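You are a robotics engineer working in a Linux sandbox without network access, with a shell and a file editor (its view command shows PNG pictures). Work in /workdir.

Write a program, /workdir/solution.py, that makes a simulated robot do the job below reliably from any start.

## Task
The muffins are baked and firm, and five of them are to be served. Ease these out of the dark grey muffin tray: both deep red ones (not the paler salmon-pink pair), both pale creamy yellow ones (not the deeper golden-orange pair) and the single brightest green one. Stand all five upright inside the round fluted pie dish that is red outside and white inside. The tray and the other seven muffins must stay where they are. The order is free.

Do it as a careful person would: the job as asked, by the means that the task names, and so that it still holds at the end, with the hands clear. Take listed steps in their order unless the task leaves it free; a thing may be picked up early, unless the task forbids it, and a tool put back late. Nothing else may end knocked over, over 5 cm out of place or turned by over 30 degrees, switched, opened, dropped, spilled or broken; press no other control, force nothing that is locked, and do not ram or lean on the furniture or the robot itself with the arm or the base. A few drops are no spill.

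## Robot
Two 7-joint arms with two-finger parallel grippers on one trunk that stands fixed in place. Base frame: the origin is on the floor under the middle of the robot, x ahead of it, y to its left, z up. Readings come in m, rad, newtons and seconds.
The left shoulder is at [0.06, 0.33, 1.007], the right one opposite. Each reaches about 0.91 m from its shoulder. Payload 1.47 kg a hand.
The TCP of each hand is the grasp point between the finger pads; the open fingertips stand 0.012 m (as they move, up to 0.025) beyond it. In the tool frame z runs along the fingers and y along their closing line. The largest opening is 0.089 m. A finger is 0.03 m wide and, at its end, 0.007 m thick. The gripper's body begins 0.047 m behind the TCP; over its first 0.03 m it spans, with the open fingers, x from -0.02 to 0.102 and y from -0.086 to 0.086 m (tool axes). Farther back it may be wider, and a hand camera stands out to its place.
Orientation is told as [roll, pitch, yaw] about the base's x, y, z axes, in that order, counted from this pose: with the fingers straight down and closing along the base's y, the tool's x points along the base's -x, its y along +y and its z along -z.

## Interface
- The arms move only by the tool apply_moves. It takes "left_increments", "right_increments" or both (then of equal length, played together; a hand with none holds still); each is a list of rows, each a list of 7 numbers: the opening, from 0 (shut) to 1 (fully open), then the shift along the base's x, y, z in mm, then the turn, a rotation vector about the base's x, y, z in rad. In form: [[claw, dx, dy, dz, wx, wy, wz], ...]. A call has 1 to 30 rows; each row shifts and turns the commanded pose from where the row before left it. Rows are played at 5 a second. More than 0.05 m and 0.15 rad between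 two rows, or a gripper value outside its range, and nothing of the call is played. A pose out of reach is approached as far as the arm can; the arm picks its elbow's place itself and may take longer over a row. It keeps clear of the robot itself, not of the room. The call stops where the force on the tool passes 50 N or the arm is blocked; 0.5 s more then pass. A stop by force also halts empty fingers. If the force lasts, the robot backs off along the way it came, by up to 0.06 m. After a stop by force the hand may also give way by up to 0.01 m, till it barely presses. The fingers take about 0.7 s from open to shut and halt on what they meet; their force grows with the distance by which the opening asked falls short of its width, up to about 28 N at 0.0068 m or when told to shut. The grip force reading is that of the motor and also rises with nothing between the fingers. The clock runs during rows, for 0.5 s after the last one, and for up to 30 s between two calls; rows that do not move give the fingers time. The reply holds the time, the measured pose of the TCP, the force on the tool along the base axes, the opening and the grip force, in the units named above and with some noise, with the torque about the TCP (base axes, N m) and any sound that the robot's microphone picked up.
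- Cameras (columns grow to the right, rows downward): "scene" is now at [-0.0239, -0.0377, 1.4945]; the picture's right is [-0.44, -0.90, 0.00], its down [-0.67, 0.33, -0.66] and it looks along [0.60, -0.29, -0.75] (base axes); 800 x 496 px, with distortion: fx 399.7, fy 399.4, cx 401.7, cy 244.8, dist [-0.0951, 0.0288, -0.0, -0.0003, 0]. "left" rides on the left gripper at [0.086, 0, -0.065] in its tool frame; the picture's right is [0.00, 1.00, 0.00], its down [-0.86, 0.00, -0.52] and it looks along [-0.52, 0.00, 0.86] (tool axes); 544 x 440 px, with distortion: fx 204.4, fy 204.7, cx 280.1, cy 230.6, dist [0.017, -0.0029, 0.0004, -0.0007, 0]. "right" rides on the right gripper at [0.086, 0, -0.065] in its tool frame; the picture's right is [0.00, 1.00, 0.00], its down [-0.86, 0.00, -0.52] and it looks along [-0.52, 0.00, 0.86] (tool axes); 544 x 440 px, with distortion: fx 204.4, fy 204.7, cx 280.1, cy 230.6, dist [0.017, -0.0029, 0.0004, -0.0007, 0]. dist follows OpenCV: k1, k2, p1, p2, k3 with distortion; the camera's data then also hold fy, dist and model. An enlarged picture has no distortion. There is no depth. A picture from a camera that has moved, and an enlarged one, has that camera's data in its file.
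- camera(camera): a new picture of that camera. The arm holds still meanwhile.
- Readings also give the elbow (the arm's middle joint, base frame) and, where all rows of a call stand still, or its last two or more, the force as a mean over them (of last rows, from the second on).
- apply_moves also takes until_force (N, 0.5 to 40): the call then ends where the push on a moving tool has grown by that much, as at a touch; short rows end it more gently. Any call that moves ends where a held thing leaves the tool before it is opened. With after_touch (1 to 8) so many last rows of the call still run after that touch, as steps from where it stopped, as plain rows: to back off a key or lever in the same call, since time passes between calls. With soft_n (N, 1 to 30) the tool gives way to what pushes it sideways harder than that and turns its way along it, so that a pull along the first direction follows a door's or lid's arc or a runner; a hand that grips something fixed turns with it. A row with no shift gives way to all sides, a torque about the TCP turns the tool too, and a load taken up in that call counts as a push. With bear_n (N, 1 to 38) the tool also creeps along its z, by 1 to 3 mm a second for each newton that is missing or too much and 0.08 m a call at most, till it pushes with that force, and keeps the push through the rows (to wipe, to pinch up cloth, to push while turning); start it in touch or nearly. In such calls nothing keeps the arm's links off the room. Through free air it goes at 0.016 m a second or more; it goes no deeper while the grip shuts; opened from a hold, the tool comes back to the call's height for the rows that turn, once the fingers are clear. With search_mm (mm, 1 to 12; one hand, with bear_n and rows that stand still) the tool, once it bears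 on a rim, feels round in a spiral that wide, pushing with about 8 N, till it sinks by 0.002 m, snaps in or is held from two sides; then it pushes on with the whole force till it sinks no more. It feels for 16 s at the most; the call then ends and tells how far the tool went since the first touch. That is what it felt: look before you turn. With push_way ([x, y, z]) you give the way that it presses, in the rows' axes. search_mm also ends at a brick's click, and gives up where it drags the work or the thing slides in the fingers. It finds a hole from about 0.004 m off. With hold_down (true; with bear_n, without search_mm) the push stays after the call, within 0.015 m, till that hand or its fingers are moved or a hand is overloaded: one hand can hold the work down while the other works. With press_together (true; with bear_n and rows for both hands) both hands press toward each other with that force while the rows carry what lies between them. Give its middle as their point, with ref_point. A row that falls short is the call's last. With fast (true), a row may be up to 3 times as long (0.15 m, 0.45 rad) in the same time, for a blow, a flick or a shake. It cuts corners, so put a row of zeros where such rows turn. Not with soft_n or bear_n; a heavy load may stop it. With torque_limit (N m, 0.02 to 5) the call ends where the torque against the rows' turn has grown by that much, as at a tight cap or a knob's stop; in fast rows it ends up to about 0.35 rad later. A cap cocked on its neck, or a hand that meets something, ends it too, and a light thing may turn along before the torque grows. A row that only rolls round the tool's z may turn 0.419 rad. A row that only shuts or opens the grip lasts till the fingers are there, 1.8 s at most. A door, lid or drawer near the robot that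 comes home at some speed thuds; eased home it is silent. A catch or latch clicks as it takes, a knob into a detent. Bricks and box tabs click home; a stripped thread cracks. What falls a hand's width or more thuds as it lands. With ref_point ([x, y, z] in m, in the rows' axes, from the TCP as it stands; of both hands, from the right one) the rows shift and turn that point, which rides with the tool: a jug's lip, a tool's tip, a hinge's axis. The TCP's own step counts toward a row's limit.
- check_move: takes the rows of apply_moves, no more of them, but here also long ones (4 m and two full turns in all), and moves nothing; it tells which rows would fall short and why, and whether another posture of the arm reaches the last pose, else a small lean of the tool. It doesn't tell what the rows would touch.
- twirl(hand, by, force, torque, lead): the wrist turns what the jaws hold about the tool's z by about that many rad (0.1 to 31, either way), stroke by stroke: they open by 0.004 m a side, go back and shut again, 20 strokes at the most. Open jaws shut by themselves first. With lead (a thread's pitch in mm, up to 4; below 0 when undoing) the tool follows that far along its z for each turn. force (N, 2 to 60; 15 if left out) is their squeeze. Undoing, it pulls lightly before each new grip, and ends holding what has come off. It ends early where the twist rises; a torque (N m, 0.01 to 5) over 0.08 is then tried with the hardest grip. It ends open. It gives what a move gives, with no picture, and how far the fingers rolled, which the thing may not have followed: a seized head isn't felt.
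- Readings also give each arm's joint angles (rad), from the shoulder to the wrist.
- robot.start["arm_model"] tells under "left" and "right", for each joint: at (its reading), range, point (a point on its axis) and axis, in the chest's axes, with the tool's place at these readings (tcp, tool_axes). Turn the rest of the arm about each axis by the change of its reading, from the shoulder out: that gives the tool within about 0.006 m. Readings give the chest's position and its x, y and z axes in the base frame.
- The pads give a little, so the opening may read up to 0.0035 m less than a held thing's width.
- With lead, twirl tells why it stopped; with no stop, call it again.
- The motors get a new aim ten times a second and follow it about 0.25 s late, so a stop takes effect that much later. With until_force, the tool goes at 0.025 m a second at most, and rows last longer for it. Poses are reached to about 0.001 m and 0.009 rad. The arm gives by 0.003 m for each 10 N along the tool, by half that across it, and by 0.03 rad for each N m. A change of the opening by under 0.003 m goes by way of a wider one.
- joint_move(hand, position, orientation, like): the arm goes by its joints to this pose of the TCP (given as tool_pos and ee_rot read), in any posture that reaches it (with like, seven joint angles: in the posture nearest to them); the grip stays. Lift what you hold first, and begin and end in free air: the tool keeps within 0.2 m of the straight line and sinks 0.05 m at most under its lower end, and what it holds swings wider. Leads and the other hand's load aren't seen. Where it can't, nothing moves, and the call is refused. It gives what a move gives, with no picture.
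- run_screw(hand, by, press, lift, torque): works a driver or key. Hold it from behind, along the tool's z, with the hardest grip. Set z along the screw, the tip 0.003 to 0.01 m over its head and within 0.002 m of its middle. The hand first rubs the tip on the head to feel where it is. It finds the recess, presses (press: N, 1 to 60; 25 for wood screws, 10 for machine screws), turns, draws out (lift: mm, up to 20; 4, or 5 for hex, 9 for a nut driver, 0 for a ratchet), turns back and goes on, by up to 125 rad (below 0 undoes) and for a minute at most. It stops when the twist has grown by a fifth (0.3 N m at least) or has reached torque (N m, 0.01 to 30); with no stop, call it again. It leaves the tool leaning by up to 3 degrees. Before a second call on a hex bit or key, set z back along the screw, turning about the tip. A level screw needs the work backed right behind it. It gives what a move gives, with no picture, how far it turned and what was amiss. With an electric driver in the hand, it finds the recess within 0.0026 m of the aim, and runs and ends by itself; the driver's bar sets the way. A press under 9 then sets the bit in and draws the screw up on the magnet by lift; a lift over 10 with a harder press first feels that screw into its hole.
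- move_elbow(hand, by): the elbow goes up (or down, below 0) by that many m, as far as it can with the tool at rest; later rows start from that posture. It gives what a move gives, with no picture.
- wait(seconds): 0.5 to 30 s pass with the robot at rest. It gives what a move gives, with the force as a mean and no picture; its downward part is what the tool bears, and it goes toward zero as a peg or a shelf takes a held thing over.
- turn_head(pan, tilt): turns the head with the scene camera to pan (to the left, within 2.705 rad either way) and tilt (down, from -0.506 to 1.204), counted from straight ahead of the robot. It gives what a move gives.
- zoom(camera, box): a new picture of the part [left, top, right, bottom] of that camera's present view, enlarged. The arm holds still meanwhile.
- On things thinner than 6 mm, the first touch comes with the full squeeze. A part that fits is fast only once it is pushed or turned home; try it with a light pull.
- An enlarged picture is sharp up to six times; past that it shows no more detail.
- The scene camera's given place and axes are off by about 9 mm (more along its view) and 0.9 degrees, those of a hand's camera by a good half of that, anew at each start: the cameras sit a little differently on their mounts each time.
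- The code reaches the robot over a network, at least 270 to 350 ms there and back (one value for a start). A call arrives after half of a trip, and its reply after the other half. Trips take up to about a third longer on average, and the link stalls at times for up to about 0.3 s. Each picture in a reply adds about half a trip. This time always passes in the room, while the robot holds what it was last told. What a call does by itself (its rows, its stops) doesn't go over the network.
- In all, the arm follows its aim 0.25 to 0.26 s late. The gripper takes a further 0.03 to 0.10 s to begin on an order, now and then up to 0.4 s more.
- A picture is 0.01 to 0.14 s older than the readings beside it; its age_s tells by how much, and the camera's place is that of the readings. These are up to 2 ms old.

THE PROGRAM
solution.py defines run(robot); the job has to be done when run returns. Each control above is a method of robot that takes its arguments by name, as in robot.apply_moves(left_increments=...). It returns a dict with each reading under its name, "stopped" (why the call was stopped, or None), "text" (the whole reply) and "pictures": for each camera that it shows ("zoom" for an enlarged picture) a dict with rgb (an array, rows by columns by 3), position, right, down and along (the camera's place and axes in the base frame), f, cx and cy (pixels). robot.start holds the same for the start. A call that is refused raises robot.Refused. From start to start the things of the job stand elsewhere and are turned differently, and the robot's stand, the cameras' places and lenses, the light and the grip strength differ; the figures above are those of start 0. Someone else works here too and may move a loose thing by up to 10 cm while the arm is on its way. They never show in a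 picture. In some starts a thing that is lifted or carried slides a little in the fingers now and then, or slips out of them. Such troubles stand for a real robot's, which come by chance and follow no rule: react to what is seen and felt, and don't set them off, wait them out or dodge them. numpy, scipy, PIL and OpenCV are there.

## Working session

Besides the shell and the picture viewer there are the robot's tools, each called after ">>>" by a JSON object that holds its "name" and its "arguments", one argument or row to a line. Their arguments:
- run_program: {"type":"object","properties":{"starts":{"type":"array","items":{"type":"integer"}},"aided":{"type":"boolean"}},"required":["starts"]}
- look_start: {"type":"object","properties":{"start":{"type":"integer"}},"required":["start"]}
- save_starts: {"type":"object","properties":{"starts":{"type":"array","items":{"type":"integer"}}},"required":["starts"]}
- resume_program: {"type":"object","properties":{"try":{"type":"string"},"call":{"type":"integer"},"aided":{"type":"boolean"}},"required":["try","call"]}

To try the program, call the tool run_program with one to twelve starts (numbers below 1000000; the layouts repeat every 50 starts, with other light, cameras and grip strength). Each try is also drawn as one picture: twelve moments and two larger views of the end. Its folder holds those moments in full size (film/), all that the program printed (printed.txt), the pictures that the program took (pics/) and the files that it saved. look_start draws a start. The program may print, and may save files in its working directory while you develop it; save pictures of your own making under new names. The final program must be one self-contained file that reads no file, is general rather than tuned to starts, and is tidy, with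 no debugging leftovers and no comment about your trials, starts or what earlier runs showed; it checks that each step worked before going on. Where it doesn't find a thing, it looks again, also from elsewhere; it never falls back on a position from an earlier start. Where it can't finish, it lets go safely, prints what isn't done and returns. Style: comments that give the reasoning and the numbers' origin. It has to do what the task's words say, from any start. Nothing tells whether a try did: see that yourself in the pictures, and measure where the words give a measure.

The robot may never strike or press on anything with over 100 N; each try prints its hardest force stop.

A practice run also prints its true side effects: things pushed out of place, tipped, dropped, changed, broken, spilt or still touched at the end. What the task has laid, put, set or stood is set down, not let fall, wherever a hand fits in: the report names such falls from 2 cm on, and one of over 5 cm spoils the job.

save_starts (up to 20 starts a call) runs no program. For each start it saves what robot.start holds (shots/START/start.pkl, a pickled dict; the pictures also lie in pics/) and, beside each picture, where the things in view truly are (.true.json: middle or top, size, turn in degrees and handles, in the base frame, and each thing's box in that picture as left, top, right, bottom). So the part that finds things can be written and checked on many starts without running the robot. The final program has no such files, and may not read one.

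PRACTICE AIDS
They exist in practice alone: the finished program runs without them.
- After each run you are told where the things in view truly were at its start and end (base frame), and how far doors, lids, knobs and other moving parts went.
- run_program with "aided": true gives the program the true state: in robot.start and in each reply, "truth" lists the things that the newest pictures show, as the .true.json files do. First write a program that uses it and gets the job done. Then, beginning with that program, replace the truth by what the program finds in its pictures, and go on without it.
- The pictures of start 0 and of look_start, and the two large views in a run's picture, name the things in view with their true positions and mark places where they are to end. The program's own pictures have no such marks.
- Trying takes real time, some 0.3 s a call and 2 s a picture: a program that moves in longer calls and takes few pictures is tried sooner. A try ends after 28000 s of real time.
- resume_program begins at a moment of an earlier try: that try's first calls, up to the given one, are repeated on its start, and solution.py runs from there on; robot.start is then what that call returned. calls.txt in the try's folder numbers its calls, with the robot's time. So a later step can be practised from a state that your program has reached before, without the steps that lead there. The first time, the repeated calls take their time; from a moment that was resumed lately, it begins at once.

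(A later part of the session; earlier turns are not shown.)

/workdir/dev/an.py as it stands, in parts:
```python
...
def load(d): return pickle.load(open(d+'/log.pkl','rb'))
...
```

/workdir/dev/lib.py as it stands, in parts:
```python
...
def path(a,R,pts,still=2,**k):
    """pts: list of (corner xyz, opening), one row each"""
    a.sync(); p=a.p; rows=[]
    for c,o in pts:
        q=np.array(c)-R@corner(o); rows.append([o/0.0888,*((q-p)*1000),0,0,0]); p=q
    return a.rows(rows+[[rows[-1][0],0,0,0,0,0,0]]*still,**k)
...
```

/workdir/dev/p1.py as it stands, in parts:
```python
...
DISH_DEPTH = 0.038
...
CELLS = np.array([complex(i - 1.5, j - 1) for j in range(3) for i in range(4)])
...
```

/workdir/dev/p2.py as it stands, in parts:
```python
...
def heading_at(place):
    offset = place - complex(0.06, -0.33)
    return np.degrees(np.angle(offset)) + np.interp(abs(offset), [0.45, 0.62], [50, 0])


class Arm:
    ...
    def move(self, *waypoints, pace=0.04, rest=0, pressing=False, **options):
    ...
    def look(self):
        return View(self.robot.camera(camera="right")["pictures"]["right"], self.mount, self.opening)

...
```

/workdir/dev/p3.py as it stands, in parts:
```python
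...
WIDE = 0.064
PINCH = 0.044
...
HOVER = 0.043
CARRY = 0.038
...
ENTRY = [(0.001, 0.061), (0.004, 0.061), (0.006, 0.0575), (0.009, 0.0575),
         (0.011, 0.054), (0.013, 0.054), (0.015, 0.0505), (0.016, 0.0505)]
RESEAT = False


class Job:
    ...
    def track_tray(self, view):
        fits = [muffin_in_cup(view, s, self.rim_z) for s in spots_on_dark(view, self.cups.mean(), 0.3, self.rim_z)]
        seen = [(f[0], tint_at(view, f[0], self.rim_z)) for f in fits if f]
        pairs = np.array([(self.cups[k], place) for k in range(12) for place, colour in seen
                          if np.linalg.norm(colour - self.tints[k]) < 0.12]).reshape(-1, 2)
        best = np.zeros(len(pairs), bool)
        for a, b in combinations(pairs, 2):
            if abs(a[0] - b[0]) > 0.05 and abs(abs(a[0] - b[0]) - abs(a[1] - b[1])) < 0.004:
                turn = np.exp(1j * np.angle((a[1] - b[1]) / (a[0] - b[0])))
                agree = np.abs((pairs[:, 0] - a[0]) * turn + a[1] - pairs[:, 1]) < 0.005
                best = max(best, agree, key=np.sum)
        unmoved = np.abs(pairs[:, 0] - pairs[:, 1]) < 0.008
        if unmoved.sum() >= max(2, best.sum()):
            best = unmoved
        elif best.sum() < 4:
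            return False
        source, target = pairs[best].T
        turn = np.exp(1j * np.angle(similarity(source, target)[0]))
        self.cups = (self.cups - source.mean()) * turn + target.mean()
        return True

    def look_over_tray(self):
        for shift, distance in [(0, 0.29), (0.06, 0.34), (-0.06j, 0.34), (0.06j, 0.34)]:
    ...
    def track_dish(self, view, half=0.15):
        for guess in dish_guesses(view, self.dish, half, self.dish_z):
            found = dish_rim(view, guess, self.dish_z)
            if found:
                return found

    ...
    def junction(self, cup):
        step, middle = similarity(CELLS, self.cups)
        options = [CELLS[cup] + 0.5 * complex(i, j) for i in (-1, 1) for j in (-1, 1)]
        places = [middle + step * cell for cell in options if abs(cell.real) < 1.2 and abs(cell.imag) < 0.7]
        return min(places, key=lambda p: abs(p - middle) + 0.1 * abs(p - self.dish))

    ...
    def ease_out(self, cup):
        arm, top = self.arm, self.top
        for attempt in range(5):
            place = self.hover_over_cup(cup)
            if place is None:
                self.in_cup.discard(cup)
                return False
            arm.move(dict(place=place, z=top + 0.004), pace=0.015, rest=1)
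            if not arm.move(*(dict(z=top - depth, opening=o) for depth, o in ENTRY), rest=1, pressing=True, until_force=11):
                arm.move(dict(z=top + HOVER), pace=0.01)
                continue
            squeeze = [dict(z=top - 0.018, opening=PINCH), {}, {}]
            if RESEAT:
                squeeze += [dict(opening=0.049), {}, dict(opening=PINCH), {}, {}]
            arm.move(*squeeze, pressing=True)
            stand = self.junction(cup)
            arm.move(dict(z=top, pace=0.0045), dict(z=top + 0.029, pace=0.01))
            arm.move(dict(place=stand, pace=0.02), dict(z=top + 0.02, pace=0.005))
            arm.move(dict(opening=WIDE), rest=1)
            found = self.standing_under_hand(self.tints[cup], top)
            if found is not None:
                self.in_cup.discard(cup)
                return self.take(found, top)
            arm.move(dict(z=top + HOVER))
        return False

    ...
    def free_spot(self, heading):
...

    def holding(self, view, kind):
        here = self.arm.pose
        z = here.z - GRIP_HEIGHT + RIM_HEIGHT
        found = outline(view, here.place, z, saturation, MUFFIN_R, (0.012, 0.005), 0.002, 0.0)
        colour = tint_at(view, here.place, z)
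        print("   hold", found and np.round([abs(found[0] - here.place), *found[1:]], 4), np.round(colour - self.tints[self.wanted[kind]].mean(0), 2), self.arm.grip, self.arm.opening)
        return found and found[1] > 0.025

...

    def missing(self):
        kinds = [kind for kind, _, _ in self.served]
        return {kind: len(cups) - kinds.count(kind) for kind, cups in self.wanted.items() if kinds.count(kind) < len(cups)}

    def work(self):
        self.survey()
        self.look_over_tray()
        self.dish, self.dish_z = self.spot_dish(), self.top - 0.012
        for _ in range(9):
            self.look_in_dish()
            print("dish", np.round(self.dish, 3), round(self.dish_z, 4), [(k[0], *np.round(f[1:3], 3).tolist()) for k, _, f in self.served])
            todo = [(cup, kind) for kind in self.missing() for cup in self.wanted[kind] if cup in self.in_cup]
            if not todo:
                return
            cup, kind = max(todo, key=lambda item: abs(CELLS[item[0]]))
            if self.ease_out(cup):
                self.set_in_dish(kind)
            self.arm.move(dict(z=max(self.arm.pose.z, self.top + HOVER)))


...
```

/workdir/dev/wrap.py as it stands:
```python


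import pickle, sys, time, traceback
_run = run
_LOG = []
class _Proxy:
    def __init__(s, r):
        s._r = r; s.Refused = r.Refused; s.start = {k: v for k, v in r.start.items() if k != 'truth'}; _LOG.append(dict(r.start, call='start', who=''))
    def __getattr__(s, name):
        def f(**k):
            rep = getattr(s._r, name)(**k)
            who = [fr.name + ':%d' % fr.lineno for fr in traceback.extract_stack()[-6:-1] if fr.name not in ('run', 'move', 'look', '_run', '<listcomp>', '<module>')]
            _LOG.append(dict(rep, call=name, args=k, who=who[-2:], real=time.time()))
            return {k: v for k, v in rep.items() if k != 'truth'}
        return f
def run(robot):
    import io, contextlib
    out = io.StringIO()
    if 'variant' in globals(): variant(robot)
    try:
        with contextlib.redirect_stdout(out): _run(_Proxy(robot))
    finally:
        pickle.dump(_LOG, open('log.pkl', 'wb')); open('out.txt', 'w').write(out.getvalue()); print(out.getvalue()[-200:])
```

```bash
cd /workdir && python - <<'E'
import sys; sys.path.insert(0,'dev')
from an import load
L=load('runs/012_start1'); print(L[94]['stopped']); print(L[94]['args']); print(load('runs/012_start3')[94]['stopped'])
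import glob
for dr in sorted(glob.glob('runs/012_*')):
    L=load(dr); t=[u for d in L for u in d['truth'] if u['name']=='muffin tin']; print(dr,t[-1]['centre'],t[-1]['tilt'],t[-1]['yaw'],round(L[-1]['real']-L[1]['real']))
E
ls runs/012_start1 runs/012_start1/film | head -30
```

```text
stopped in row 5 (right hand): the force on the tool changed by as much as was asked; the commanded pose now lies on the row's line, as far along as the tool got
{'right_increments': [[0.6869369369369369, -0.014954498215979939, 0.8953143278307985, -4.502343892849092, -0.0016718801108834601, 0.005132723894594185, -0.002406623993136187], [0.6869369369369369, 0.0, 0.0, -2.9999999999998916, 0.0, 0.0, 0.0], [0.6475225225225225, -0.33316267846950076, -0.38883222764646286, -1.4879571584511808, 0.0, 0.0, 0.0], [0.6475225225225225, 0.0, 0.0, -2.9999999999998916, 0.0, 0.0, 0.0], [0.6081081081081081, -0.33316267846950076, -0.38883222764640735, -1.4879571584511808, 0.0, 0.0, 0.0], [0.6081081081081081, 0.0, 0.0, -2.0000000000000018, 0.0, 0.0, 0.0], [0.5686936936936937, -0.22968438266879332, -0.26806330942880097, -1.6469945418213783, 0.0, 0.0, 0.0], [0.5686936936936937, 0.0, 0.0, -1.000000000000112, 0.0, 0.0, 0.0], [0.5686936936936937, 0.0, 0.0, 0.0, 0.0, 0.0, 0.0]], 'until_force': 11}
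stopped in row 7 (right hand): the force on the tool changed by as much as was asked; the commanded pose now lies on the row's line, as far along as the tool got
runs/012_start0 [0.518, -0.33, 0.983] 0 -91.0 864
runs/012_start1 [0.519, -0.282, 0.984] 5 -91.0 1002
runs/012_start10 [0.518, -0.28, 0.983] 2 -91.0 1031
runs/012_start12 [0.519, -0.08, 0.983] 1 -91.0 1016
runs/012_start16 [0.569, -0.28, 0.983] 1 -91.0 1016
runs/012_start27 [0.618, -0.08, 0.983] 0 -91.0 1105
runs/012_start3 [0.519, -0.281, 0.983] 3 -90.0 1036
runs/012_start36 [0.517, -0.081, 0.983] 2 -90.0 1075
runs/012_start4 [0.518, -0.33, 0.983] 1 -91.0 1049
runs/012_start7 [0.518, -0.33, 0.983] 1 -91.0 1054
runs/012_start1:
calls.txt
film
film.png
log.pkl
out.txt
pics
printed.txt
solution.py

runs/012_start1/film:
00_0s.png
01_18s.png
02_26s.png
03_43s.png
04_63s.png
05_75s.png
06_96s.png
07_109s.png
08_130s.png
09_158s.png
10_176s.png
11_201s.png
```

View /workdir/runs/012_start1/film.png

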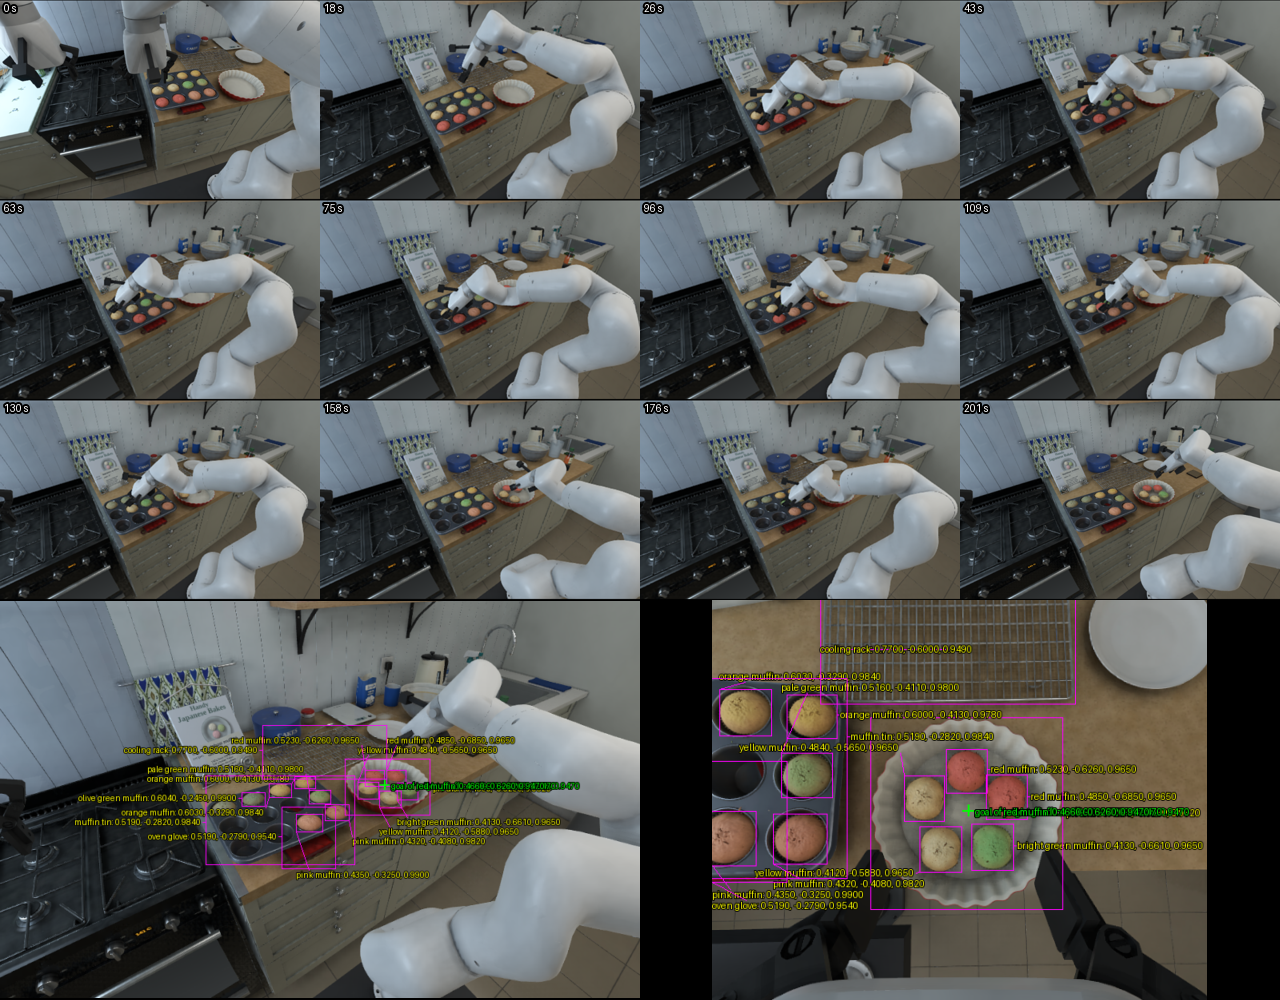

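```bash
cd /workdir && python - <<'E'
s=open('dev/p3.py').read()
s=s.replace("RESEAT = False\n","")
s=s.replace('''            if not arm.move(*(dict(z=top - depth, opening=o) for depth, o in ENTRY), rest=1, pressing=True, until_force=11):
                arm.move(dict(z=top + HOVER), pace=0.01)
                continue
            squeeze = [dict(z=top - 0.018, opening=PINCH), {}, {}]
            if RESEAT:
                squeeze += [dict(opening=0.049), {}, dict(opening=PINCH), {}, {}]
            arm.move(*squeeze, pressing=True)
            stand = self.junction(cup)
            arm.move(dict(z=top, pace=0.0045), dict(z=top + 0.029, pace=0.01))
            arm.move(dict(place=stand, pace=0.02), dict(z=top + 0.02, pace=0.005))
            arm.move(dict(opening=WIDE), rest=1)
''','''            entry = [dict(z=top - depth, opening=opening) for depth, opening in ENTRY]
            squeeze = [{}, dict(z=top - 0.018, opening=PINCH), {}, {}]
            if arm.move(*entry, *squeeze, pressing=True, until_force=15):
                arm.move(dict(z=top, pace=0.0045), dict(z=top + 0.030, pace=0.01),
                         dict(place=self.junction(cup), pace=0.02), dict(z=top + 0.02, pace=0.005))
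            else:
                arm.move(dict(z=top - 0.004, opening=0.054), dict(z=top + 0.004), pace=0.005)
            arm.move(dict(opening=WIDE))
''')
a=s.index("    def holding("); b=s.index("    def missing(")
s=s[:a]+'''    def holding(self):
        if self.arm.grip < 0.9:
            self.arm.move(dict(opening=PINCH - 0.001), rest=2)
        return self.arm.grip >= 0.9

    def set_in_dish(self):
        arm = self.arm
        for attempt in range(4):
            heading = heading_at(self.dish)
            spot = self.free_spot(heading)
            arm.move(dict(place=spot, z=self.top + CARRY, heading=heading), pace=0.035)
            if not self.holding():
                print("   lost", arm.stopped)
                return
            found = self.track_dish(arm.look())
            if not found:
                continue
            shift = found[0] - self.dish
            self.dish += shift
            self.served = [(k, place + shift, f) for k, place, f in self.served]
            if abs(arm.pose.place - spot - shift) > 0.01:
                continue
            floor = self.dish_z - DISH_DEPTH
            arm.move(dict(place=spot + shift, z=floor + 0.06), dict(z=floor + 0.005), pace=0.005, until_force=2)
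            print("   touch", round(arm.pose.z - floor, 4))
            arm.move(dict(opening=0.062), {}, {}, dict(z=floor + 0.04, pace=0.012), dict(z=self.top + HOVER))
            return

'''+s[b:]
s=s.replace('''            cup, kind = max(todo, key=lambda item: abs(CELLS[item[0]]))
            if self.ease_out(cup):
                self.set_in_dish(kind)
            self.arm.move(dict(z=max(self.arm.pose.z, self.top + HOVER)))
''','''            light_side = CELLS[sum(self.wanted.values(), [])].mean()
            cup, kind = min(todo, key=lambda item: (CELLS[item[0]] / light_side).real)
            if self.ease_out(cup):
                self.set_in_dish()
''')
s=s.replace("        return True\n\n    def free_spot","        return self.holding()\n\n    def free_spot")
open('dev/p3.py','w').write(s)
E
cat dev/p1.py dev/p2.py dev/p3.py dev/wrap.py > solution.py; python -c "import solution"
```

```text
(no output)
```

>>> {"name": "run_program", "arguments": {
  "starts": [2,5,6,8,9,11,13,14,15,17,18,19],
  "aided": true
}}

```text
start 2: the program ran to its end; ended at 364 s after 204 calls; force stops 0; side effects: none; picture: runs/013_start2/film.png
truly, at the start (base frame, m): bright green muffin middle [0.519, -0.272, 0.989]; pie dish top [0.463, -0.586, 0.947], turned -178.0 degrees; yellow muffin middle [0.519, -0.188, 0.989]; yellow muffin middle [0.519, -0.105, 0.989]; red muffin middle [0.436, -0.188, 0.989]; red muffin middle [0.436, -0.104, 0.988]; pink muffin middle [0.436, -0.272, 0.989]; muffin tin middle [0.519, -0.23, 0.982], turned -90.0 degrees; olive green muffin middle [0.603, -0.104, 0.989]; oven glove middle [0.519, -0.228, 0.954], turned 0.0 degrees; olive green muffin middle [0.603, -0.188, 0.989]; pink muffin middle [0.435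, -0.354, 0.987]; cooker front right knob middle [0.477, 0.025, 0.825], turned to 0.0 degrees (shut 0.0, open 160.0); cooker oven dial middle [0.477, 0.25, 0.825], turned to 0.0 degrees (shut 0.0, open 260.0); cooker back right knob middle [0.477, 0.115, 0.825], turned to 0.0 degrees (shut 0.0, open 160.0); orange muffin middle [0.603, -0.272, 0.989]
truly, at the end (base frame, m): bright green muffin middle [0.521, -0.573, 0.965]; pie dish top [0.463, -0.586, 0.947], turned -178.0 degrees; yellow muffin middle [0.466, -0.523, 0.965]; yellow muffin middle [0.405, -0.558, 0.965]; red muffin middle [0.493, -0.639, 0.965]; red muffin middle [0.437, -0.104, 0.988]; pie dish middle [0.463, -0.586, 0.962], turned -178.0 degrees; pink muffin middle [0.425, -0.354, 0.987]; pale green muffin middle [0.509, -0.358, 0.988]; orange muffin middle [0.593, -0.362, 0.989]; pink muffin middle [0.43, -0.271, 0.989]; orange muffin middle [0.598, -0.278, 0.989]; cooker oven dial middle [0.477, 0.25, 0.825], turned to 0.0 degrees (shut 0.0, open 260.0); cooling rack middle [0.77, -0.55, 0.949], turned -90.0 degrees; cooker back right knob middle [0.477, 0.115, 0.825], turned to 0.0 degrees (shut 0.0, open 160.0); muffin tin middle [0.515, -0.231, 0.982], turned -92.0 degrees
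truly, parts that move: cooker front right knob turns from 0 (shut) to 160 (open) degrees: 0 at the start, 0 to 0 on the way, 0 at the end; cooker oven dial turns from 0 (shut) to 260 (open) degrees: 0 at the start, 0 to 0 on the way, 0 at the end; cooker back right knob turns from 0 (shut) to 160 (open) degrees: 0 at the start, 0 to 0 on the way, 0 at the end; top drawer slides from 0 (shut) to 615 (open) mm: 0 at the start, 0 to 0 on the way, 0 at the end
896), ('y', 0.031, 0.875), ('y', 0.031, 0.854), ('g', 0.031, 0.917)]
dish (0.462-0.585j) 0.9861 [('y', 0.031, 0.875), ('r', 0.031, 0.875), ('y', 0.031, 0.875), ('g', 0.031, 0.854)]
missing {'red': 1}

start 5: the program ran to its end; ended at 181 s after 89 calls; force stops 0; side effects: none; picture: runs/013_start5/film.png
truly, at the start (base frame, m): bright green muffin middle [0.569, -0.322, 0.989]; pie dish top [0.533, -0.668, 0.947], turned -178.0 degrees; yellow muffin middle [0.569, -0.238, 0.989]; yellow muffin middle [0.569, -0.155, 0.989]; red muffin middle [0.486, -0.238, 0.989]; red muffin middle [0.486, -0.154, 0.988]; pink muffin middle [0.486, -0.322, 0.989]; muffin tin middle [0.569, -0.28, 0.982], turned -90.0 degrees; oven glove middle [0.569, -0.279, 0.954], turned 0.0 degrees; pink muffin middle [0.485, -0.404, 0.987]; olive green muffin middle [0.653, -0.155, 0.989]; olive green muffin middle [0.653, -0.238, 0.989]; pale green muffin middle [0.569, -0.405, 0.988]; orange muffin middle [0.653, -0.322, 0.989]; cooker front right knob middle [0.527, -0.025, 0.825], turned to 0.0 degrees (shut 0.0, open 160.0)
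truly, at the end (base frame, m): bright green muffin middle [0.586, -0.695, 0.965]; pie dish top [0.533, -0.668, 0.947], turned -178.0 degrees; yellow muffin middle [0.573, -0.621, 0.965]; yellow muffin middle [0.505, -0.614, 0.965]; red muffin middle [0.52, -0.731, 0.965]; red muffin middle [0.473, -0.678, 0.965]; pie dish middle [0.533, -0.668, 0.962], turned -178.0 degrees; pink muffin middle [0.485, -0.403, 0.987]; pale green muffin middle [0.569, -0.403, 0.988]; orange muffin middle [0.652, -0.404, 0.989]; pink muffin middle [0.486, -0.321, 0.989]; cooling rack middle [0.82, -0.6, 0.949], turned -90.0 degrees; orange muffin middle [0.653, -0.32, 0.989]; oven glove middle [0.569, -0.279, 0.954], turned 0.0 degrees; muffin tin middle [0.569, -0.28, 0.982], turned -91.0 degrees
truly, parts that move: cooker front right knob turns from 0 (shut) to 160 (open) degrees: 0 at the start, 0 to 0 on the way, 0 at the end; top drawer slides from 0 (shut) to 615 (open) mm: 0 at the start, 0 to 0 on the way, 0 at the end; cooker back right knob turns from 0 (shut) to 160 (open) degrees: 0 at the start, 0 to 0 on the way, 0 at the end
]
   stand [0.0014 0.0301 0.6875 0.6875]
   touch 0.0083
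dish (0.533-0.668j) 0.9852 [('r', 0.03, 0.896), ('r', 0.031, 0.854), ('y', 0.031, 0.854), ('y', 0.031, 0.792), ('g', 0.031, 0.771)]
missing {}

start 6: the program ran to its end; ended at 178 s after 89 calls; force stops 0; side effects: none; picture: runs/013_start6/film.png
truly, at the start (base frame, m): bright green muffin middle [0.569, -0.322, 0.989]; pie dish top [0.521, -0.633, 0.947], turned 6.0 degrees; yellow muffin middle [0.569, -0.238, 0.989]; yellow muffin middle [0.569, -0.155, 0.989]; red muffin middle [0.486, -0.238, 0.989]; red muffin middle [0.486, -0.154, 0.988]; pink muffin middle [0.486, -0.322, 0.989]; muffin tin middle [0.569, -0.28, 0.982], turned -90.0 degrees; olive green muffin middle [0.653, -0.154, 0.989]; oven glove middle [0.569, -0.278, 0.954], turned 0.0 degrees; pink muffin middle [0.485, -0.404, 0.987]; olive green muffin middle [0.653, -0.238, 0.989]; pale green muffin middle [0.57, -0.405, 0.988]; orange muffin middle [0.653, -0.322, 0.989]; cooker oven dial middle [0.527, 0.2, 0.825], turned to 0.0 degrees (shut 0.0, open 260.0); cooker back right knob middle [0.527, 0.065, 0.825], turned to 0.0 degrees (shut 0.0, open 160.0)
truly, at the end (base frame, m): bright green muffin middle [0.58, -0.648, 0.965]; pie dish top [0.521, -0.633, 0.947], turned 6.0 degrees; yellow muffin middle [0.55, -0.579, 0.965]; yellow muffin middle [0.478, -0.586, 0.965]; red muffin middle [0.524, -0.697, 0.965]; red muffin middle [0.462, -0.656, 0.965]; pie dish middle [0.521, -0.633, 0.962], turned 6.0 degrees; pink muffin middle [0.484, -0.403, 0.987]; pale green muffin middle [0.568, -0.405, 0.988]; orange muffin middle [0.652, -0.406, 0.988]; pink muffin middle [0.486, -0.321, 0.989]; orange muffin middle [0.652, -0.322, 0.989]; muffin tin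 middle [0.569, -0.28, 0.983], turned -90.0 degrees; oven glove middle [0.569, -0.279, 0.954], turned 0.0 degrees; cooling rack middle [0.82, -0.6, 0.949], turned -90.0 degrees; cooker oven dial middle [0.527, 0.2, 0.825], turned to 0.0 degrees (shut 0.0, open 260.0)
truly, parts that move: cooker oven dial turns from 0 (shut) to 260 (open) degrees: 0 at the start, 0 to 0 on the way, 0 at the end; cooker back right knob turns from 0 (shut) to 160 (open) degrees: 0 at the start, 0 to 0 on the way, 0 at the end; top drawer slides from 0 (shut) to 615 (open) mm: 0 at the start, 0 to 0 on the way, 0 at the end; cooker front right knob turns from 0 (shut) to 160 (open) degrees: 0 at the start, 0 to 0 on the way, 0 at the end
)]
   stand [0.0013 0.0302 0.6875 0.6875]
   touch 0.0087
dish (0.52-0.633j) 0.9854 [('r', 0.03, 0.917), ('r', 0.031, 0.896), ('y', 0.031, 0.812), ('y', 0.031, 0.792), ('g', 0.031, 0.792)]
missing {}

start 8: the program ran to its end; ended at 184 s after 89 calls; force stops 0; side effects: none; picture: runs/013_start8/film.png
truly, at the start (base frame, m): bright green muffin middle [0.519, -0.322, 0.989]; pie dish top [0.488, -0.712, 0.947], turned -6.0 degrees; yellow muffin middle [0.519, -0.238, 0.989]; yellow muffin middle [0.519, -0.155, 0.989]; red muffin middle [0.436, -0.238, 0.989]; red muffin middle [0.436, -0.154, 0.988]; pink muffin middle [0.436, -0.322, 0.989]; muffin tin middle [0.519, -0.28, 0.982], turned -90.0 degrees; olive green muffin middle [0.603, -0.155, 0.989]; oven glove middle [0.519, -0.279, 0.954], turned 0.0 degrees; olive green muffin middle [0.603, -0.238, 0.989]; pink muffin middle [0.435, -0.404, 0.987]
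truly, at the end (base frame, m): bright green muffin middle [0.541, -0.739, 0.965]; pie dish top [0.488, -0.712, 0.947], turned -6.0 degrees; yellow muffin middle [0.531, -0.665, 0.965]; yellow muffin middle [0.459, -0.654, 0.965]; red muffin middle [0.478, -0.773, 0.965]; red muffin middle [0.425, -0.717, 0.965]; pie dish middle [0.488, -0.712, 0.962], turned -6.0 degrees; pink muffin middle [0.431, -0.404, 0.987]; pale green muffin middle [0.515, -0.406, 0.988]; orange muffin middle [0.599, -0.408, 0.989]; cooling rack middle [0.77, -0.6, 0.949], turned -90.0 degrees; pink muffin middle [0.433, -0.321, 0.989]; orange muffin middle [0.6, -0.324, 0.989]; side plate middle [0.75, -0.925, 0.95], turned -90.0 degrees; oven glove middle [0.519, -0.279, 0.954], turned 0.0 degrees; muffin tin middle [0.518, -0.28, 0.982], turned -91.0 degrees
truly, parts that move: top drawer slides from 0 (shut) to 615 (open) mm: 0 at the start, 0 to 0 on the way, 0 at the end; cooker front right knob turns from 0 (shut) to 160 (open) degrees: 0 at the start, 0 to 0 on the way, 0 at the end; cooker back right knob turns from 0 (shut) to 160 (open) degrees: 0 at the start, 0 to 0 on the way, 0 at the end

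   stand [0.0008 0.0306 0.6667 0.6667]
   touch 0.0094
dish (0.488-0.711j) 0.9858 [('r', 0.031, 0.875), ('r', 0.031, 0.854), ('y', 0.031, 0.833), ('y', 0.031, 0.771), ('g', 0.031, 0.792)]
missing {}

start 9: the program ran to its end; ended at 183 s after 89 calls; force stops 0; side effects: none; picture: runs/013_start9/film.png
truly, at the start (base frame, m): bright green muffin middle [0.519, -0.322, 0.989]; pie dish top [0.488, -0.764, 0.947], turned 2.0 degrees; yellow muffin middle [0.519, -0.238, 0.989]; yellow muffin middle [0.519, -0.155, 0.989]; red muffin middle [0.436, -0.238, 0.989]; red muffin middle [0.436, -0.154, 0.988]; pink muffin middle [0.436, -0.322, 0.989]; muffin tin middle [0.519, -0.28, 0.982], turned -90.0 degrees; olive green muffin middle [0.603, -0.154, 0.989]; olive green muffin middle [0.603, -0.238, 0.989]; oven glove middle [0.519, -0.278, 0.954], turned 0.0 degrees; pink muffin middle [0.435, -0.404, 0.987]; cooker oven dial middle [0.477, 0.2, 0.825], turned to 0.0 degrees (shut 0.0, open 260.0); cooker back right knob middle [0.477, 0.065, 0.825], turned to 0.0 degrees (shut 0.0, open 160.0); orange muffin middle [0.603, -0.322, 0.989]; large burner cap middle [0.64, 0.057, 0.901], turned -90.0 degrees
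truly, at the end (base frame, m): bright green muffin middle [0.531, -0.805, 0.965]; pie dish top [0.488, -0.764, 0.947], turned 2.0 degrees; yellow muffin middle [0.542, -0.732, 0.965]; yellow muffin middle [0.477, -0.702, 0.965]; red muffin middle [0.46, -0.822, 0.965]; red muffin middle [0.426, -0.758, 0.965]; pie dish middle [0.488, -0.764, 0.962], turned 2.0 degrees; pink muffin middle [0.436, -0.404, 0.987]; pale green muffin middle [0.52, -0.403, 0.988]; cooker oven dial middle [0.477, 0.2, 0.825], turned to 0.0 degrees (shut 0.0, open 260.0); cooker back right knob middle [0.477, 0.065, 0.825], turned to 0.0 degrees (shut 0.0, open 160.0); cooling rack middle [0.77, -0.6, 0.949], turned -90.0 degrees; orange muffin middle [0.603, -0.404, 0.989]; large burner cap middle [0.64, 0.057, 0.901], turned -90.0 degrees; side plate middle [0.75, -0.925, 0.95], turned -90.0 degrees; large burner crown middle [0.64, 0.057, 0.892], turned -90.0 degrees
truly, parts that move: cooker oven dial turns from 0 (shut) to 260 (open) degrees: 0 at the start, 0 to 0 on the way, 0 at the end; cooker back right knob turns from 0 (shut) to 160 (open) degrees: 0 at the start, 0 to 0 on the way, 0 at the end; top drawer slides from 0 (shut) to 615 (open) mm: 0 at the start, 0 to 0 on the way, 0 at the end; cooker front right knob turns from 0 (shut) to 160 (open) degrees: 0 at the start, 0 to 0 on the way, 0 at the end
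.000e-04 2.990e-02 7.083e-01 7.083e-01]
   touch 0.0094
dish (0.488-0.765j) 0.9846 [('r', 0.031, 0.854), ('r', 0.031, 0.917), ('y', 0.031, 0.854), ('y', 0.032, 0.833), ('g', 0.031, 0.854)]
missing {}

start 11: the program ran to its end; ended at 184 s after 89 calls; force stops 0; side effects: none; picture: runs/013_start11/film.png
truly, at the start (base frame, m): bright green muffin middle [0.519, -0.372, 0.989]; pie dish top [0.467, -0.772, 0.947], turned -85.0 degrees; yellow muffin middle [0.519, -0.288, 0.989]; yellow muffin middle [0.519, -0.205, 0.989]; red muffin middle [0.436, -0.288, 0.989]; red muffin middle [0.436, -0.204, 0.988]; pink muffin middle [0.436, -0.372, 0.989]; muffin tin middle [0.519, -0.33, 0.982], turned -90.0 degrees; olive green muffin middle [0.603, -0.204, 0.989]; oven glove middle [0.519, -0.328, 0.954], turned 0.0 degrees; olive green muffin middle [0.603, -0.288, 0.989]; pink muffin middle [0.435, -0.454, 0.987]; cooker oven dial middle [0.477, 0.15, 0.825], turned to 0.0 degrees (shut 0.0, open 260.0); orange muffin middle [0.603, -0.372, 0.989]; pale green muffin middle [0.52, -0.455, 0.988]; cooker back right knob middle [0.477, 0.015, 0.825], turned to 0.0 degrees (shut 0.0, open 160.0)
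truly, at the end (base frame, m): bright green muffin middle [0.513, -0.809, 0.965]; pie dish top [0.467, -0.772, 0.947], turned -85.0 degrees; yellow muffin middle [0.516, -0.735, 0.965]; yellow muffin middle [0.448, -0.709, 0.965]; red muffin middle [0.446, -0.83, 0.965]; red muffin middle [0.401, -0.766, 0.965]; pie dish middle [0.467, -0.772, 0.962], turned -85.0 degrees; pink muffin middle [0.433, -0.454, 0.987]; pale green muffin middle [0.517, -0.455, 0.988]; orange muffin middle [0.601, -0.456, 0.989]; cooker oven dial middle [0.477, 0.15, 0.825], turned to 0.0 degrees (shut 0.0, open 260.0); cooling rack middle [0.77, -0.65, 0.949], turned -90.0 degrees; pink muffin middle [0.434, -0.371, 0.989]; cooker back right knob middle [0.477, 0.015, 0.825], turned to 0.0 degrees (shut 0.0, open 160.0); cooker back left knob middle [0.477, 0.285, 0.825], turned to 0.0 degrees (shut 0.0, open 160.0); large burner cap middle [0.64, 0.007, 0.901], turned -90.0 degrees
truly, parts that move: cooker oven dial turns from 0 (shut) to 260 (open) degrees: 0 at the start, 0 to 0 on the way, 0 at the end; cooker back right knob turns from 0 (shut) to 160 (open) degrees: 0 at the start, 0 to 0 on the way, 0 at the end; top drawer slides from 0 (shut) to 615 (open) mm: 0 at the start, 0 to 0 on the way, 0 at the end; cooker back left knob turns from 0 (shut) to 160 (open) degrees: 0 at the start, 0 to 0 on the way, 0 at the end; cooker front right knob turns from 0 (shut) to 160 (open) degrees: 0 at the start, 0 to 0 on the way, 0 at the end
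]
   stand [0.0026 0.0305 0.6875 0.6875]
   touch 0.0091
dish (0.466-0.77j) 0.9869 [('r', 0.031, 0.875), ('r', 0.031, 0.854), ('y', 0.032, 0.771), ('y', 0.032, 0.792), ('g', 0.031, 0.771)]
missing {}

start 13: the program ran to its end; ended at 179 s after 89 calls; force stops 0; side effects: none; picture: runs/013_start13/film.png
truly, at the start (base frame, m): bright green muffin middle [0.569, -0.272, 0.989]; pie dish top [0.514, -0.581, 0.947], turned 179.0 degrees; yellow muffin middle [0.569, -0.188, 0.989]; yellow muffin middle [0.569, -0.105, 0.989]; red muffin middle [0.486, -0.188, 0.989]; red muffin middle [0.486, -0.104, 0.988]; pink muffin middle [0.486, -0.272, 0.989]; muffin tin middle [0.569, -0.23, 0.982], turned -90.0 degrees; pink muffin middle [0.485, -0.354, 0.987]; oven glove middle [0.569, -0.228, 0.954], turned 0.0 degrees; olive green muffin middle [0.653, -0.104, 0.989]
truly, at the end (base frame, m): bright green muffin middle [0.576, -0.581, 0.965]; pie dish top [0.514, -0.581, 0.947], turned 179.0 degrees; yellow muffin middle [0.53, -0.521, 0.965]; yellow muffin middle [0.463, -0.545, 0.965]; red muffin middle [0.533, -0.639, 0.965]; red muffin middle [0.464, -0.62, 0.965]; pie dish middle [0.514, -0.581, 0.962], turned 179.0 degrees; pink muffin middle [0.483, -0.353, 0.987]; pale green muffin middle [0.567, -0.354, 0.988]; orange muffin middle [0.65, -0.355, 0.989]; pink muffin middle [0.484, -0.271, 0.989]; orange muffin middle [0.651, -0.272, 0.989]; muffin tin middle [0.569, -0.23, 0.982], turned -91.0 degrees; oven glove middle [0.569, -0.229, 0.954], turned 0.0 degrees; cooling rack middle [0.82, -0.55, 0.949], turned -90.0 degrees
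truly, parts that move: top drawer slides from 0 (shut) to 615 (open) mm: 0 at the start, 0 to 0 on the way, 0 at the end; cooker front right knob turns from 0 (shut) to 160 (open) degrees: 0 at the start, 0 to 0 on the way, 0 at the end; cooker back right knob turns from 0 (shut) to 160 (open) degrees: 0 at the start, 0 to 0 on the way, 0 at the end
)]
   stand [0.0008 0.0304 0.6875 0.6875]
   touch 0.0086
dish (0.515-0.581j) 0.986 [('r', 0.031, 0.875), ('r', 0.03, 0.875), ('y', 0.031, 0.812), ('y', 0.031, 0.833), ('g', 0.031, 0.792)]
missing {}

start 14: the program ran to its end; ended at 176 s after 89 calls; force stops 0; side effects: none; picture: runs/013_start14/film.png
truly, at the start (base frame, m): bright green muffin middle [0.519, -0.322, 0.989]; pie dish top [0.473, -0.682, 0.947], turned 176.0 degrees; yellow muffin middle [0.519, -0.238, 0.989]; yellow muffin middle [0.519, -0.155, 0.989]; red muffin middle [0.436, -0.238, 0.989]; red muffin middle [0.436, -0.154, 0.988]; pink muffin middle [0.436, -0.322, 0.989]; muffin tin middle [0.519, -0.28, 0.982], turned -90.0 degrees; olive green muffin middle [0.603, -0.155, 0.989]; olive green muffin middle [0.603, -0.238, 0.989]; oven glove middle [0.519, -0.279, 0.954], turned 0.0 degrees; pink muffin middle [0.435, -0.404, 0.987]; orange muffin middle [0.603, -0.322, 0.989]; pale green muffin middle [0.519, -0.405, 0.988]; cooker oven dial middle [0.477, 0.2, 0.825], turned to 0.0 degrees (shut 0.0, open 260.0); cooker front right knob middle [0.477, -0.025, 0.825], turned to 0.0 degrees (shut 0.0, open 160.0)
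truly, at the end (base frame, m): bright green muffin middle [0.531, -0.701, 0.965]; pie dish top [0.473, -0.682, 0.947], turned 176.0 degrees; yellow muffin middle [0.506, -0.631, 0.965]; yellow muffin middle [0.435, -0.633, 0.965]; red muffin middle [0.472, -0.747, 0.965]; red muffin middle [0.413, -0.705, 0.965]; pie dish middle [0.473, -0.682, 0.962], turned 176.0 degrees; pink muffin middle [0.433, -0.404, 0.982]; pale green muffin middle [0.517, -0.405, 0.981]; orange muffin middle [0.601, -0.407, 0.978]; pink muffin middle [0.435, -0.322, 0.99]; cooling rack middle [0.77, -0.6, 0.949], turned -90.0 degrees; cooker oven dial middle [0.477, 0.2, 0.825], turned to 0.0 degrees (shut 0.0, open 260.0); orange muffin middle [0.602, -0.323, 0.985]; cooker back left knob middle [0.477, 0.335, 0.825], turned to 0.0 degrees (shut 0.0, open 160.0); cooker back right knob middle [0.477, 0.065, 0.825], turned to 0.0 degrees (shut 0.0, open 160.0)
truly, parts that move: cooker oven dial turns from 0 (shut) to 260 (open) degrees: 0 at the start, 0 to 0 on the way, 0 at the end; cooker front right knob turns from 0 (shut) to 160 (open) degrees: 0 at the start, 0 to 0 on the way, 0 at the end; top drawer slides from 0 (shut) to 615 (open) mm: 0 at the start, 0 to 0 on the way, 0 at the end; cooker back left knob turns from 0 (shut) to 160 (open) degrees: 0 at the start, 0 to 0 on the way, 0 at the end; cooker back right knob turns from 0 (shut) to 160 (open) degrees: 0 at the start, 0 to 0 on the way, 0 at the end
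)]
   stand [0.0092 0.0313 0.7083 0.7708]
   touch 0.005
dish (0.473-0.683j) 0.9891 [('r', 0.03, 0.938), ('y', 0.031, 0.792), ('r', 0.031, 0.792), ('y', 0.031, 0.771), ('g', 0.031, 0.812)]
missing {}

start 15: the program ran to its end; ended at 199 s after 89 calls; force stops 0; side effects: none; picture: runs/013_start15/film.png
truly, at the start (base frame, m): bright green muffin middle [0.569, -0.322, 0.989]; pie dish top [0.533, -0.817, 0.947], turned -83.0 degrees; yellow muffin middle [0.569, -0.238, 0.989]; yellow muffin middle [0.569, -0.155, 0.989]; red muffin middle [0.486, -0.238, 0.989]; red muffin middle [0.486, -0.154, 0.988]; pink muffin middle [0.486, -0.322, 0.989]; muffin tin middle [0.569, -0.28, 0.982], turned -90.0 degrees; olive green muffin middle [0.653, -0.155, 0.989]; oven glove middle [0.569, -0.279, 0.954], turned 0.0 degrees; olive green muffin middle [0.653, -0.238, 0.989]; pink muffin middle [0.485, -0.404, 0.987]; orange muffin middle [0.653, -0.322, 0.989]; pale green muffin middle [0.569, -0.405, 0.988]; cooker front right knob middle [0.527, -0.025, 0.825], turned to 0.0 degrees (shut 0.0, open 160.0); cooker back right knob middle [0.527, 0.065, 0.825], turned to 0.0 degrees (shut 0.0, open 160.0)
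truly, at the end (base frame, m): bright green muffin middle [0.575, -0.861, 0.965]; pie dish top [0.533, -0.817, 0.947], turned -83.0 degrees; yellow muffin middle [0.586, -0.788, 0.965]; yellow muffin middle [0.523, -0.755, 0.965]; red muffin middle [0.503, -0.871, 0.965]; red muffin middle [0.472, -0.804, 0.965]; pie dish middle [0.533, -0.817, 0.962], turned -83.0 degrees; wooden coaster middle [0.53, -1.1, 0.944], turned -90.0 degrees; side plate middle [0.8, -0.925, 0.95], turned -90.0 degrees; pink muffin middle [0.481, -0.403, 0.987]; pale green muffin middle [0.565, -0.405, 0.988]; cooling rack middle [0.82, -0.6, 0.949], turned -90.0 degrees; orange muffin middle [0.649, -0.407, 0.989]
truly, parts that move: cooker front right knob turns from 0 (shut) to 160 (open) degrees: 0 at the start, 0 to 0 on the way, 0 at the end; cooker back right knob turns from 0 (shut) to 160 (open) degrees: 0 at the start, 0 to 0 on the way, 0 at the end; top drawer slides from 0 (shut) to 615 (open) mm: 0 at the start, 0 to 0 on the way, 0 at the end; kitchen scale tare button slides from 0 (shut) to 2 (open) mm: -0 at the start, -0 to -0 on the way, -0 at the end
]
   stand [0.0016 0.0306 0.6875 0.6875]
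   touch 0.0089
dish (0.533-0.817j) 0.9873 [('r', 0.031, 0.854), ('r', 0.03, 0.917), ('y', 0.031, 0.854), ('g', 0.031, 0.833), ('y', 0.031, 0.812)]
missing {}

start 17: the program ran to its end; ended at 293 s after 163 calls; force stops 0; side effects: none; picture: runs/013_start17/film.png
truly, at the start (base frame, m): bright green muffin middle [0.519, -0.272, 0.989]; pie dish top [0.473, -0.66, 0.947], turned 2.0 degrees; yellow muffin middle [0.519, -0.188, 0.989]; yellow muffin middle [0.519, -0.105, 0.989]; red muffin middle [0.436, -0.188, 0.989]; red muffin middle [0.436, -0.104, 0.988]; pink muffin middle [0.436, -0.272, 0.989]; muffin tin middle [0.519, -0.23, 0.982], turned -90.0 degrees; olive green muffin middle [0.603, -0.104, 0.989]; oven glove middle [0.519, -0.228, 0.954], turned 0.0 degrees; olive green muffin middle [0.603, -0.188, 0.989]; pink muffin middle [0.435, -0.354, 0.987]; cooker oven dial middle [0.477, 0.25, 0.825], turned to 0.0 degrees (shut 0.0, open 260.0); orange muffin middle [0.603, -0.272, 0.989]; pale green muffin middle [0.52, -0.355, 0.988]; cooker back right knob middle [0.477, 0.115, 0.825], turned to 0.0 degrees (shut 0.0, open 160.0)
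truly, at the end (base frame, m): bright green muffin middle [0.532, -0.67, 0.965]; pie dish top [0.473, -0.66, 0.947], turned 2.0 degrees; yellow muffin middle [0.498, -0.604, 0.965]; yellow muffin middle [0.427, -0.612, 0.965]; red muffin middle [0.478, -0.722, 0.965]; red muffin middle [0.415, -0.682, 0.964]; pie dish middle [0.473, -0.66, 0.962], turned 2.0 degrees; pink muffin middle [0.434, -0.355, 0.987]; pale green muffin middle [0.517, -0.355, 0.988]; orange muffin middle [0.601, -0.355, 0.989]; cooling rack middle [0.77, -0.55, 0.949], turned -90.0 degrees; pink muffin middle [0.435, -0.272, 0.989]; side plate middle [0.75, -0.875, 0.95], turned -90.0 degrees; cooker oven dial middle [0.477, 0.25, 0.825], turned to 0.0 degrees (shut 0.0, open 260.0); orange muffin middle [0.601, -0.271, 0.989]; wooden coaster middle [0.48, -1.05, 0.944], turned -90.0 degrees
truly, parts that move: cooker oven dial turns from 0 (shut) to 260 (open) degrees: 0 at the start, 0 to 0 on the way, 0 at the end; cooker back right knob turns from 0 (shut) to 160 (open) degrees: 0 at the start, 0 to 0 on the way, 0 at the end; top drawer slides from 0 (shut) to 615 (open) mm: 0 at the start, 0 to 0 on the way, 0 at the end; cooker front right knob turns from 0 (shut) to 160 (open) degrees: 0 at the start, 0 to 0 on the way, 0 at the end

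   stand [0.0023 0.0305 0.6875 0.6875]
   touch 0.0088
dish (0.473-0.659j) 0.9881 [('r', 0.031, 0.917), ('y', 0.031, 0.812), ('y', 0.031, 0.833), ('r', 0.031, 0.792), ('g', 0.031, 0.812)]
missing {}

start 18: the program ran to its end; ended at 363 s after 189 calls; force stops 0; side effects: none; picture: runs/013_start18/film.png
truly, at the start (base frame, m): bright green muffin middle [0.519, -0.272, 0.989]; pie dish top [0.477, -0.789, 0.947], turned 4.0 degrees; yellow muffin middle [0.519, -0.188, 0.989]; yellow muffin middle [0.519, -0.105, 0.989]; red muffin middle [0.436, -0.188, 0.989]; red muffin middle [0.436, -0.104, 0.988]; pink muffin middle [0.436, -0.272, 0.989]; muffin tin middle [0.519, -0.23, 0.982], turned -90.0 degrees; oven glove middle [0.519, -0.229, 0.954], turned 0.0 degrees; olive green muffin middle [0.603, -0.105, 0.989]; olive green muffin middle [0.603, -0.188, 0.989]; pink muffin middle [0.435, -0.354, 0.987]; orange muffin middle [0.603, -0.272, 0.989]; pale green muffin middle [0.519, -0.355, 0.988]; orange muffin middle [0.603, -0.355, 0.989]; cooker front right knob middle [0.477, 0.025, 0.825], turned to 0.0 degrees (shut 0.0, open 160.0)
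truly, at the end (base frame, m): bright green muffin middle [0.514, -0.831, 0.965]; pie dish top [0.477, -0.789, 0.947], turned 4.0 degrees; yellow muffin middle [0.536, -0.761, 0.965]; yellow muffin middle [0.469, -0.724, 0.965]; red muffin middle [0.445, -0.84, 0.965]; red muffin middle [0.414, -0.77, 0.964]; pie dish middle [0.477, -0.789, 0.962], turned 4.0 degrees; wooden coaster middle [0.48, -1.05, 0.944], turned -90.0 degrees; side plate middle [0.75, -0.875, 0.95], turned -90.0 degrees; cooling rack middle [0.77, -0.55, 0.949], turned -90.0 degrees; pink muffin middle [0.437, -0.354, 0.987]; pale green muffin middle [0.521, -0.352, 0.988]; cooker oven dial middle [0.477, 0.25, 0.825], turned to 0.0 degrees (shut 0.0, open 260.0); cooker back right knob middle [0.477, 0.115, 0.825], turned to 0.0 degrees (shut 0.0, open 160.0)
truly, parts that move: cooker front right knob turns from 0 (shut) to 160 (open) degrees: 0 at the start, 0 to 0 on the way, 0 at the end; top drawer slides from 0 (shut) to 615 (open) mm: 0 at the start, 0 to 0 on the way, 0 at the end; cooker oven dial turns from 0 (shut) to 260 (open) degrees: 0 at the start, 0 to 0 on the way, 0 at the end; cooker back right knob turns from 0 (shut) to 160 (open) degrees: 0 at the start, 0 to 0 on the way, 0 at the end; kitchen scale tare button slides from 0 (shut) to 2 (open) mm: -0 at the start, -0 to -0 on the way, -0 at the end
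2]
   stand [0.0015 0.0303 0.5208 0.5208]
   touch 0.008
dish (0.477-0.788j) 0.986 [('r', 0.031, 0.917), ('y', 0.031, 0.792), ('y', 0.031, 0.792), ('r', 0.031, 0.812), ('g', 0.031, 0.875)]
missing {}

start 19: the program ran to its end; ended at 179 s after 89 calls; force stops 0; side effects: none; picture: runs/013_start19/film.png
truly, at the start (base frame, m): bright green muffin middle [0.519, -0.322, 0.989]; pie dish top [0.471, -0.694, 0.947], turned -8.0 degrees; yellow muffin middle [0.519, -0.238, 0.989]; yellow muffin middle [0.519, -0.155, 0.989]; red muffin middle [0.436, -0.238, 0.989]; red muffin middle [0.436, -0.154, 0.988]; pink muffin middle [0.436, -0.322, 0.989]; muffin tin middle [0.519, -0.28, 0.982], turned -90.0 degrees; olive green muffin middle [0.603, -0.155, 0.989]; olive green muffin middle [0.603, -0.238, 0.989]; oven glove middle [0.519, -0.279, 0.954], turned 0.0 degrees; pink muffin middle [0.435, -0.404, 0.987]; orange muffin middle [0.603, -0.322, 0.989]; pale green muffin middle [0.519, -0.405, 0.988]; cooker front right knob middle [0.477, -0.025, 0.825], turned to 0.0 degrees (shut 0.0, open 160.0); cooker oven dial middle [0.477, 0.2, 0.825], turned to 0.0 degrees (shut 0.0, open 260.0)
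truly, at the end (base frame, m): bright green muffin middle [0.528, -0.714, 0.965]; pie dish top [0.471, -0.694, 0.947], turned -8.0 degrees; yellow muffin middle [0.506, -0.642, 0.965]; yellow muffin middle [0.434, -0.642, 0.965]; red muffin middle [0.47, -0.756, 0.965]; red muffin middle [0.408, -0.709, 0.965]; pie dish middle [0.471, -0.694, 0.962], turned -8.0 degrees; pink muffin middle [0.434, -0.403, 0.987]; pale green muffin middle [0.518, -0.404, 0.987]; orange muffin middle [0.602, -0.405, 0.987]; pink muffin middle [0.436, -0.321, 0.989]; cooling rack middle [0.77, -0.6, 0.949], turned -90.0 degrees; cooker oven dial middle [0.477, 0.2, 0.825], turned to 0.0 degrees (shut 0.0, open 260.0); orange muffin middle [0.602, -0.321, 0.989]; cooker back right knob middle [0.477, 0.065, 0.825], turned to 0.0 degrees (shut 0.0, open 160.0); oven glove middle [0.519, -0.279, 0.954], turned 0.0 degrees
truly, parts that move: cooker front right knob turns from 0 (shut) to 160 (open) degrees: 0 at the start, 0 to 0 on the way, 0 at the end; cooker oven dial turns from 0 (shut) to 260 (open) degrees: 0 at the start, 0 to 0 on the way, 0 at the end; top drawer slides from 0 (shut) to 615 (open) mm: 0 at the start, 0 to 0 on the way, 0 at the end; cooker back right knob turns from 0 (shut) to 160 (open) degrees: 0 at the start, 0 to 0 on the way, 0 at the end
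]
   stand [0.0026 0.0309 0.6875 0.6875]
   touch 0.0087
dish (0.471-0.694j) 0.9869 [('r', 0.031, 0.812), ('r', 0.03, 0.854), ('y', 0.031, 0.812), ('y', 0.031, 0.792), ('g', 0.031, 0.792)]
missing {}
```

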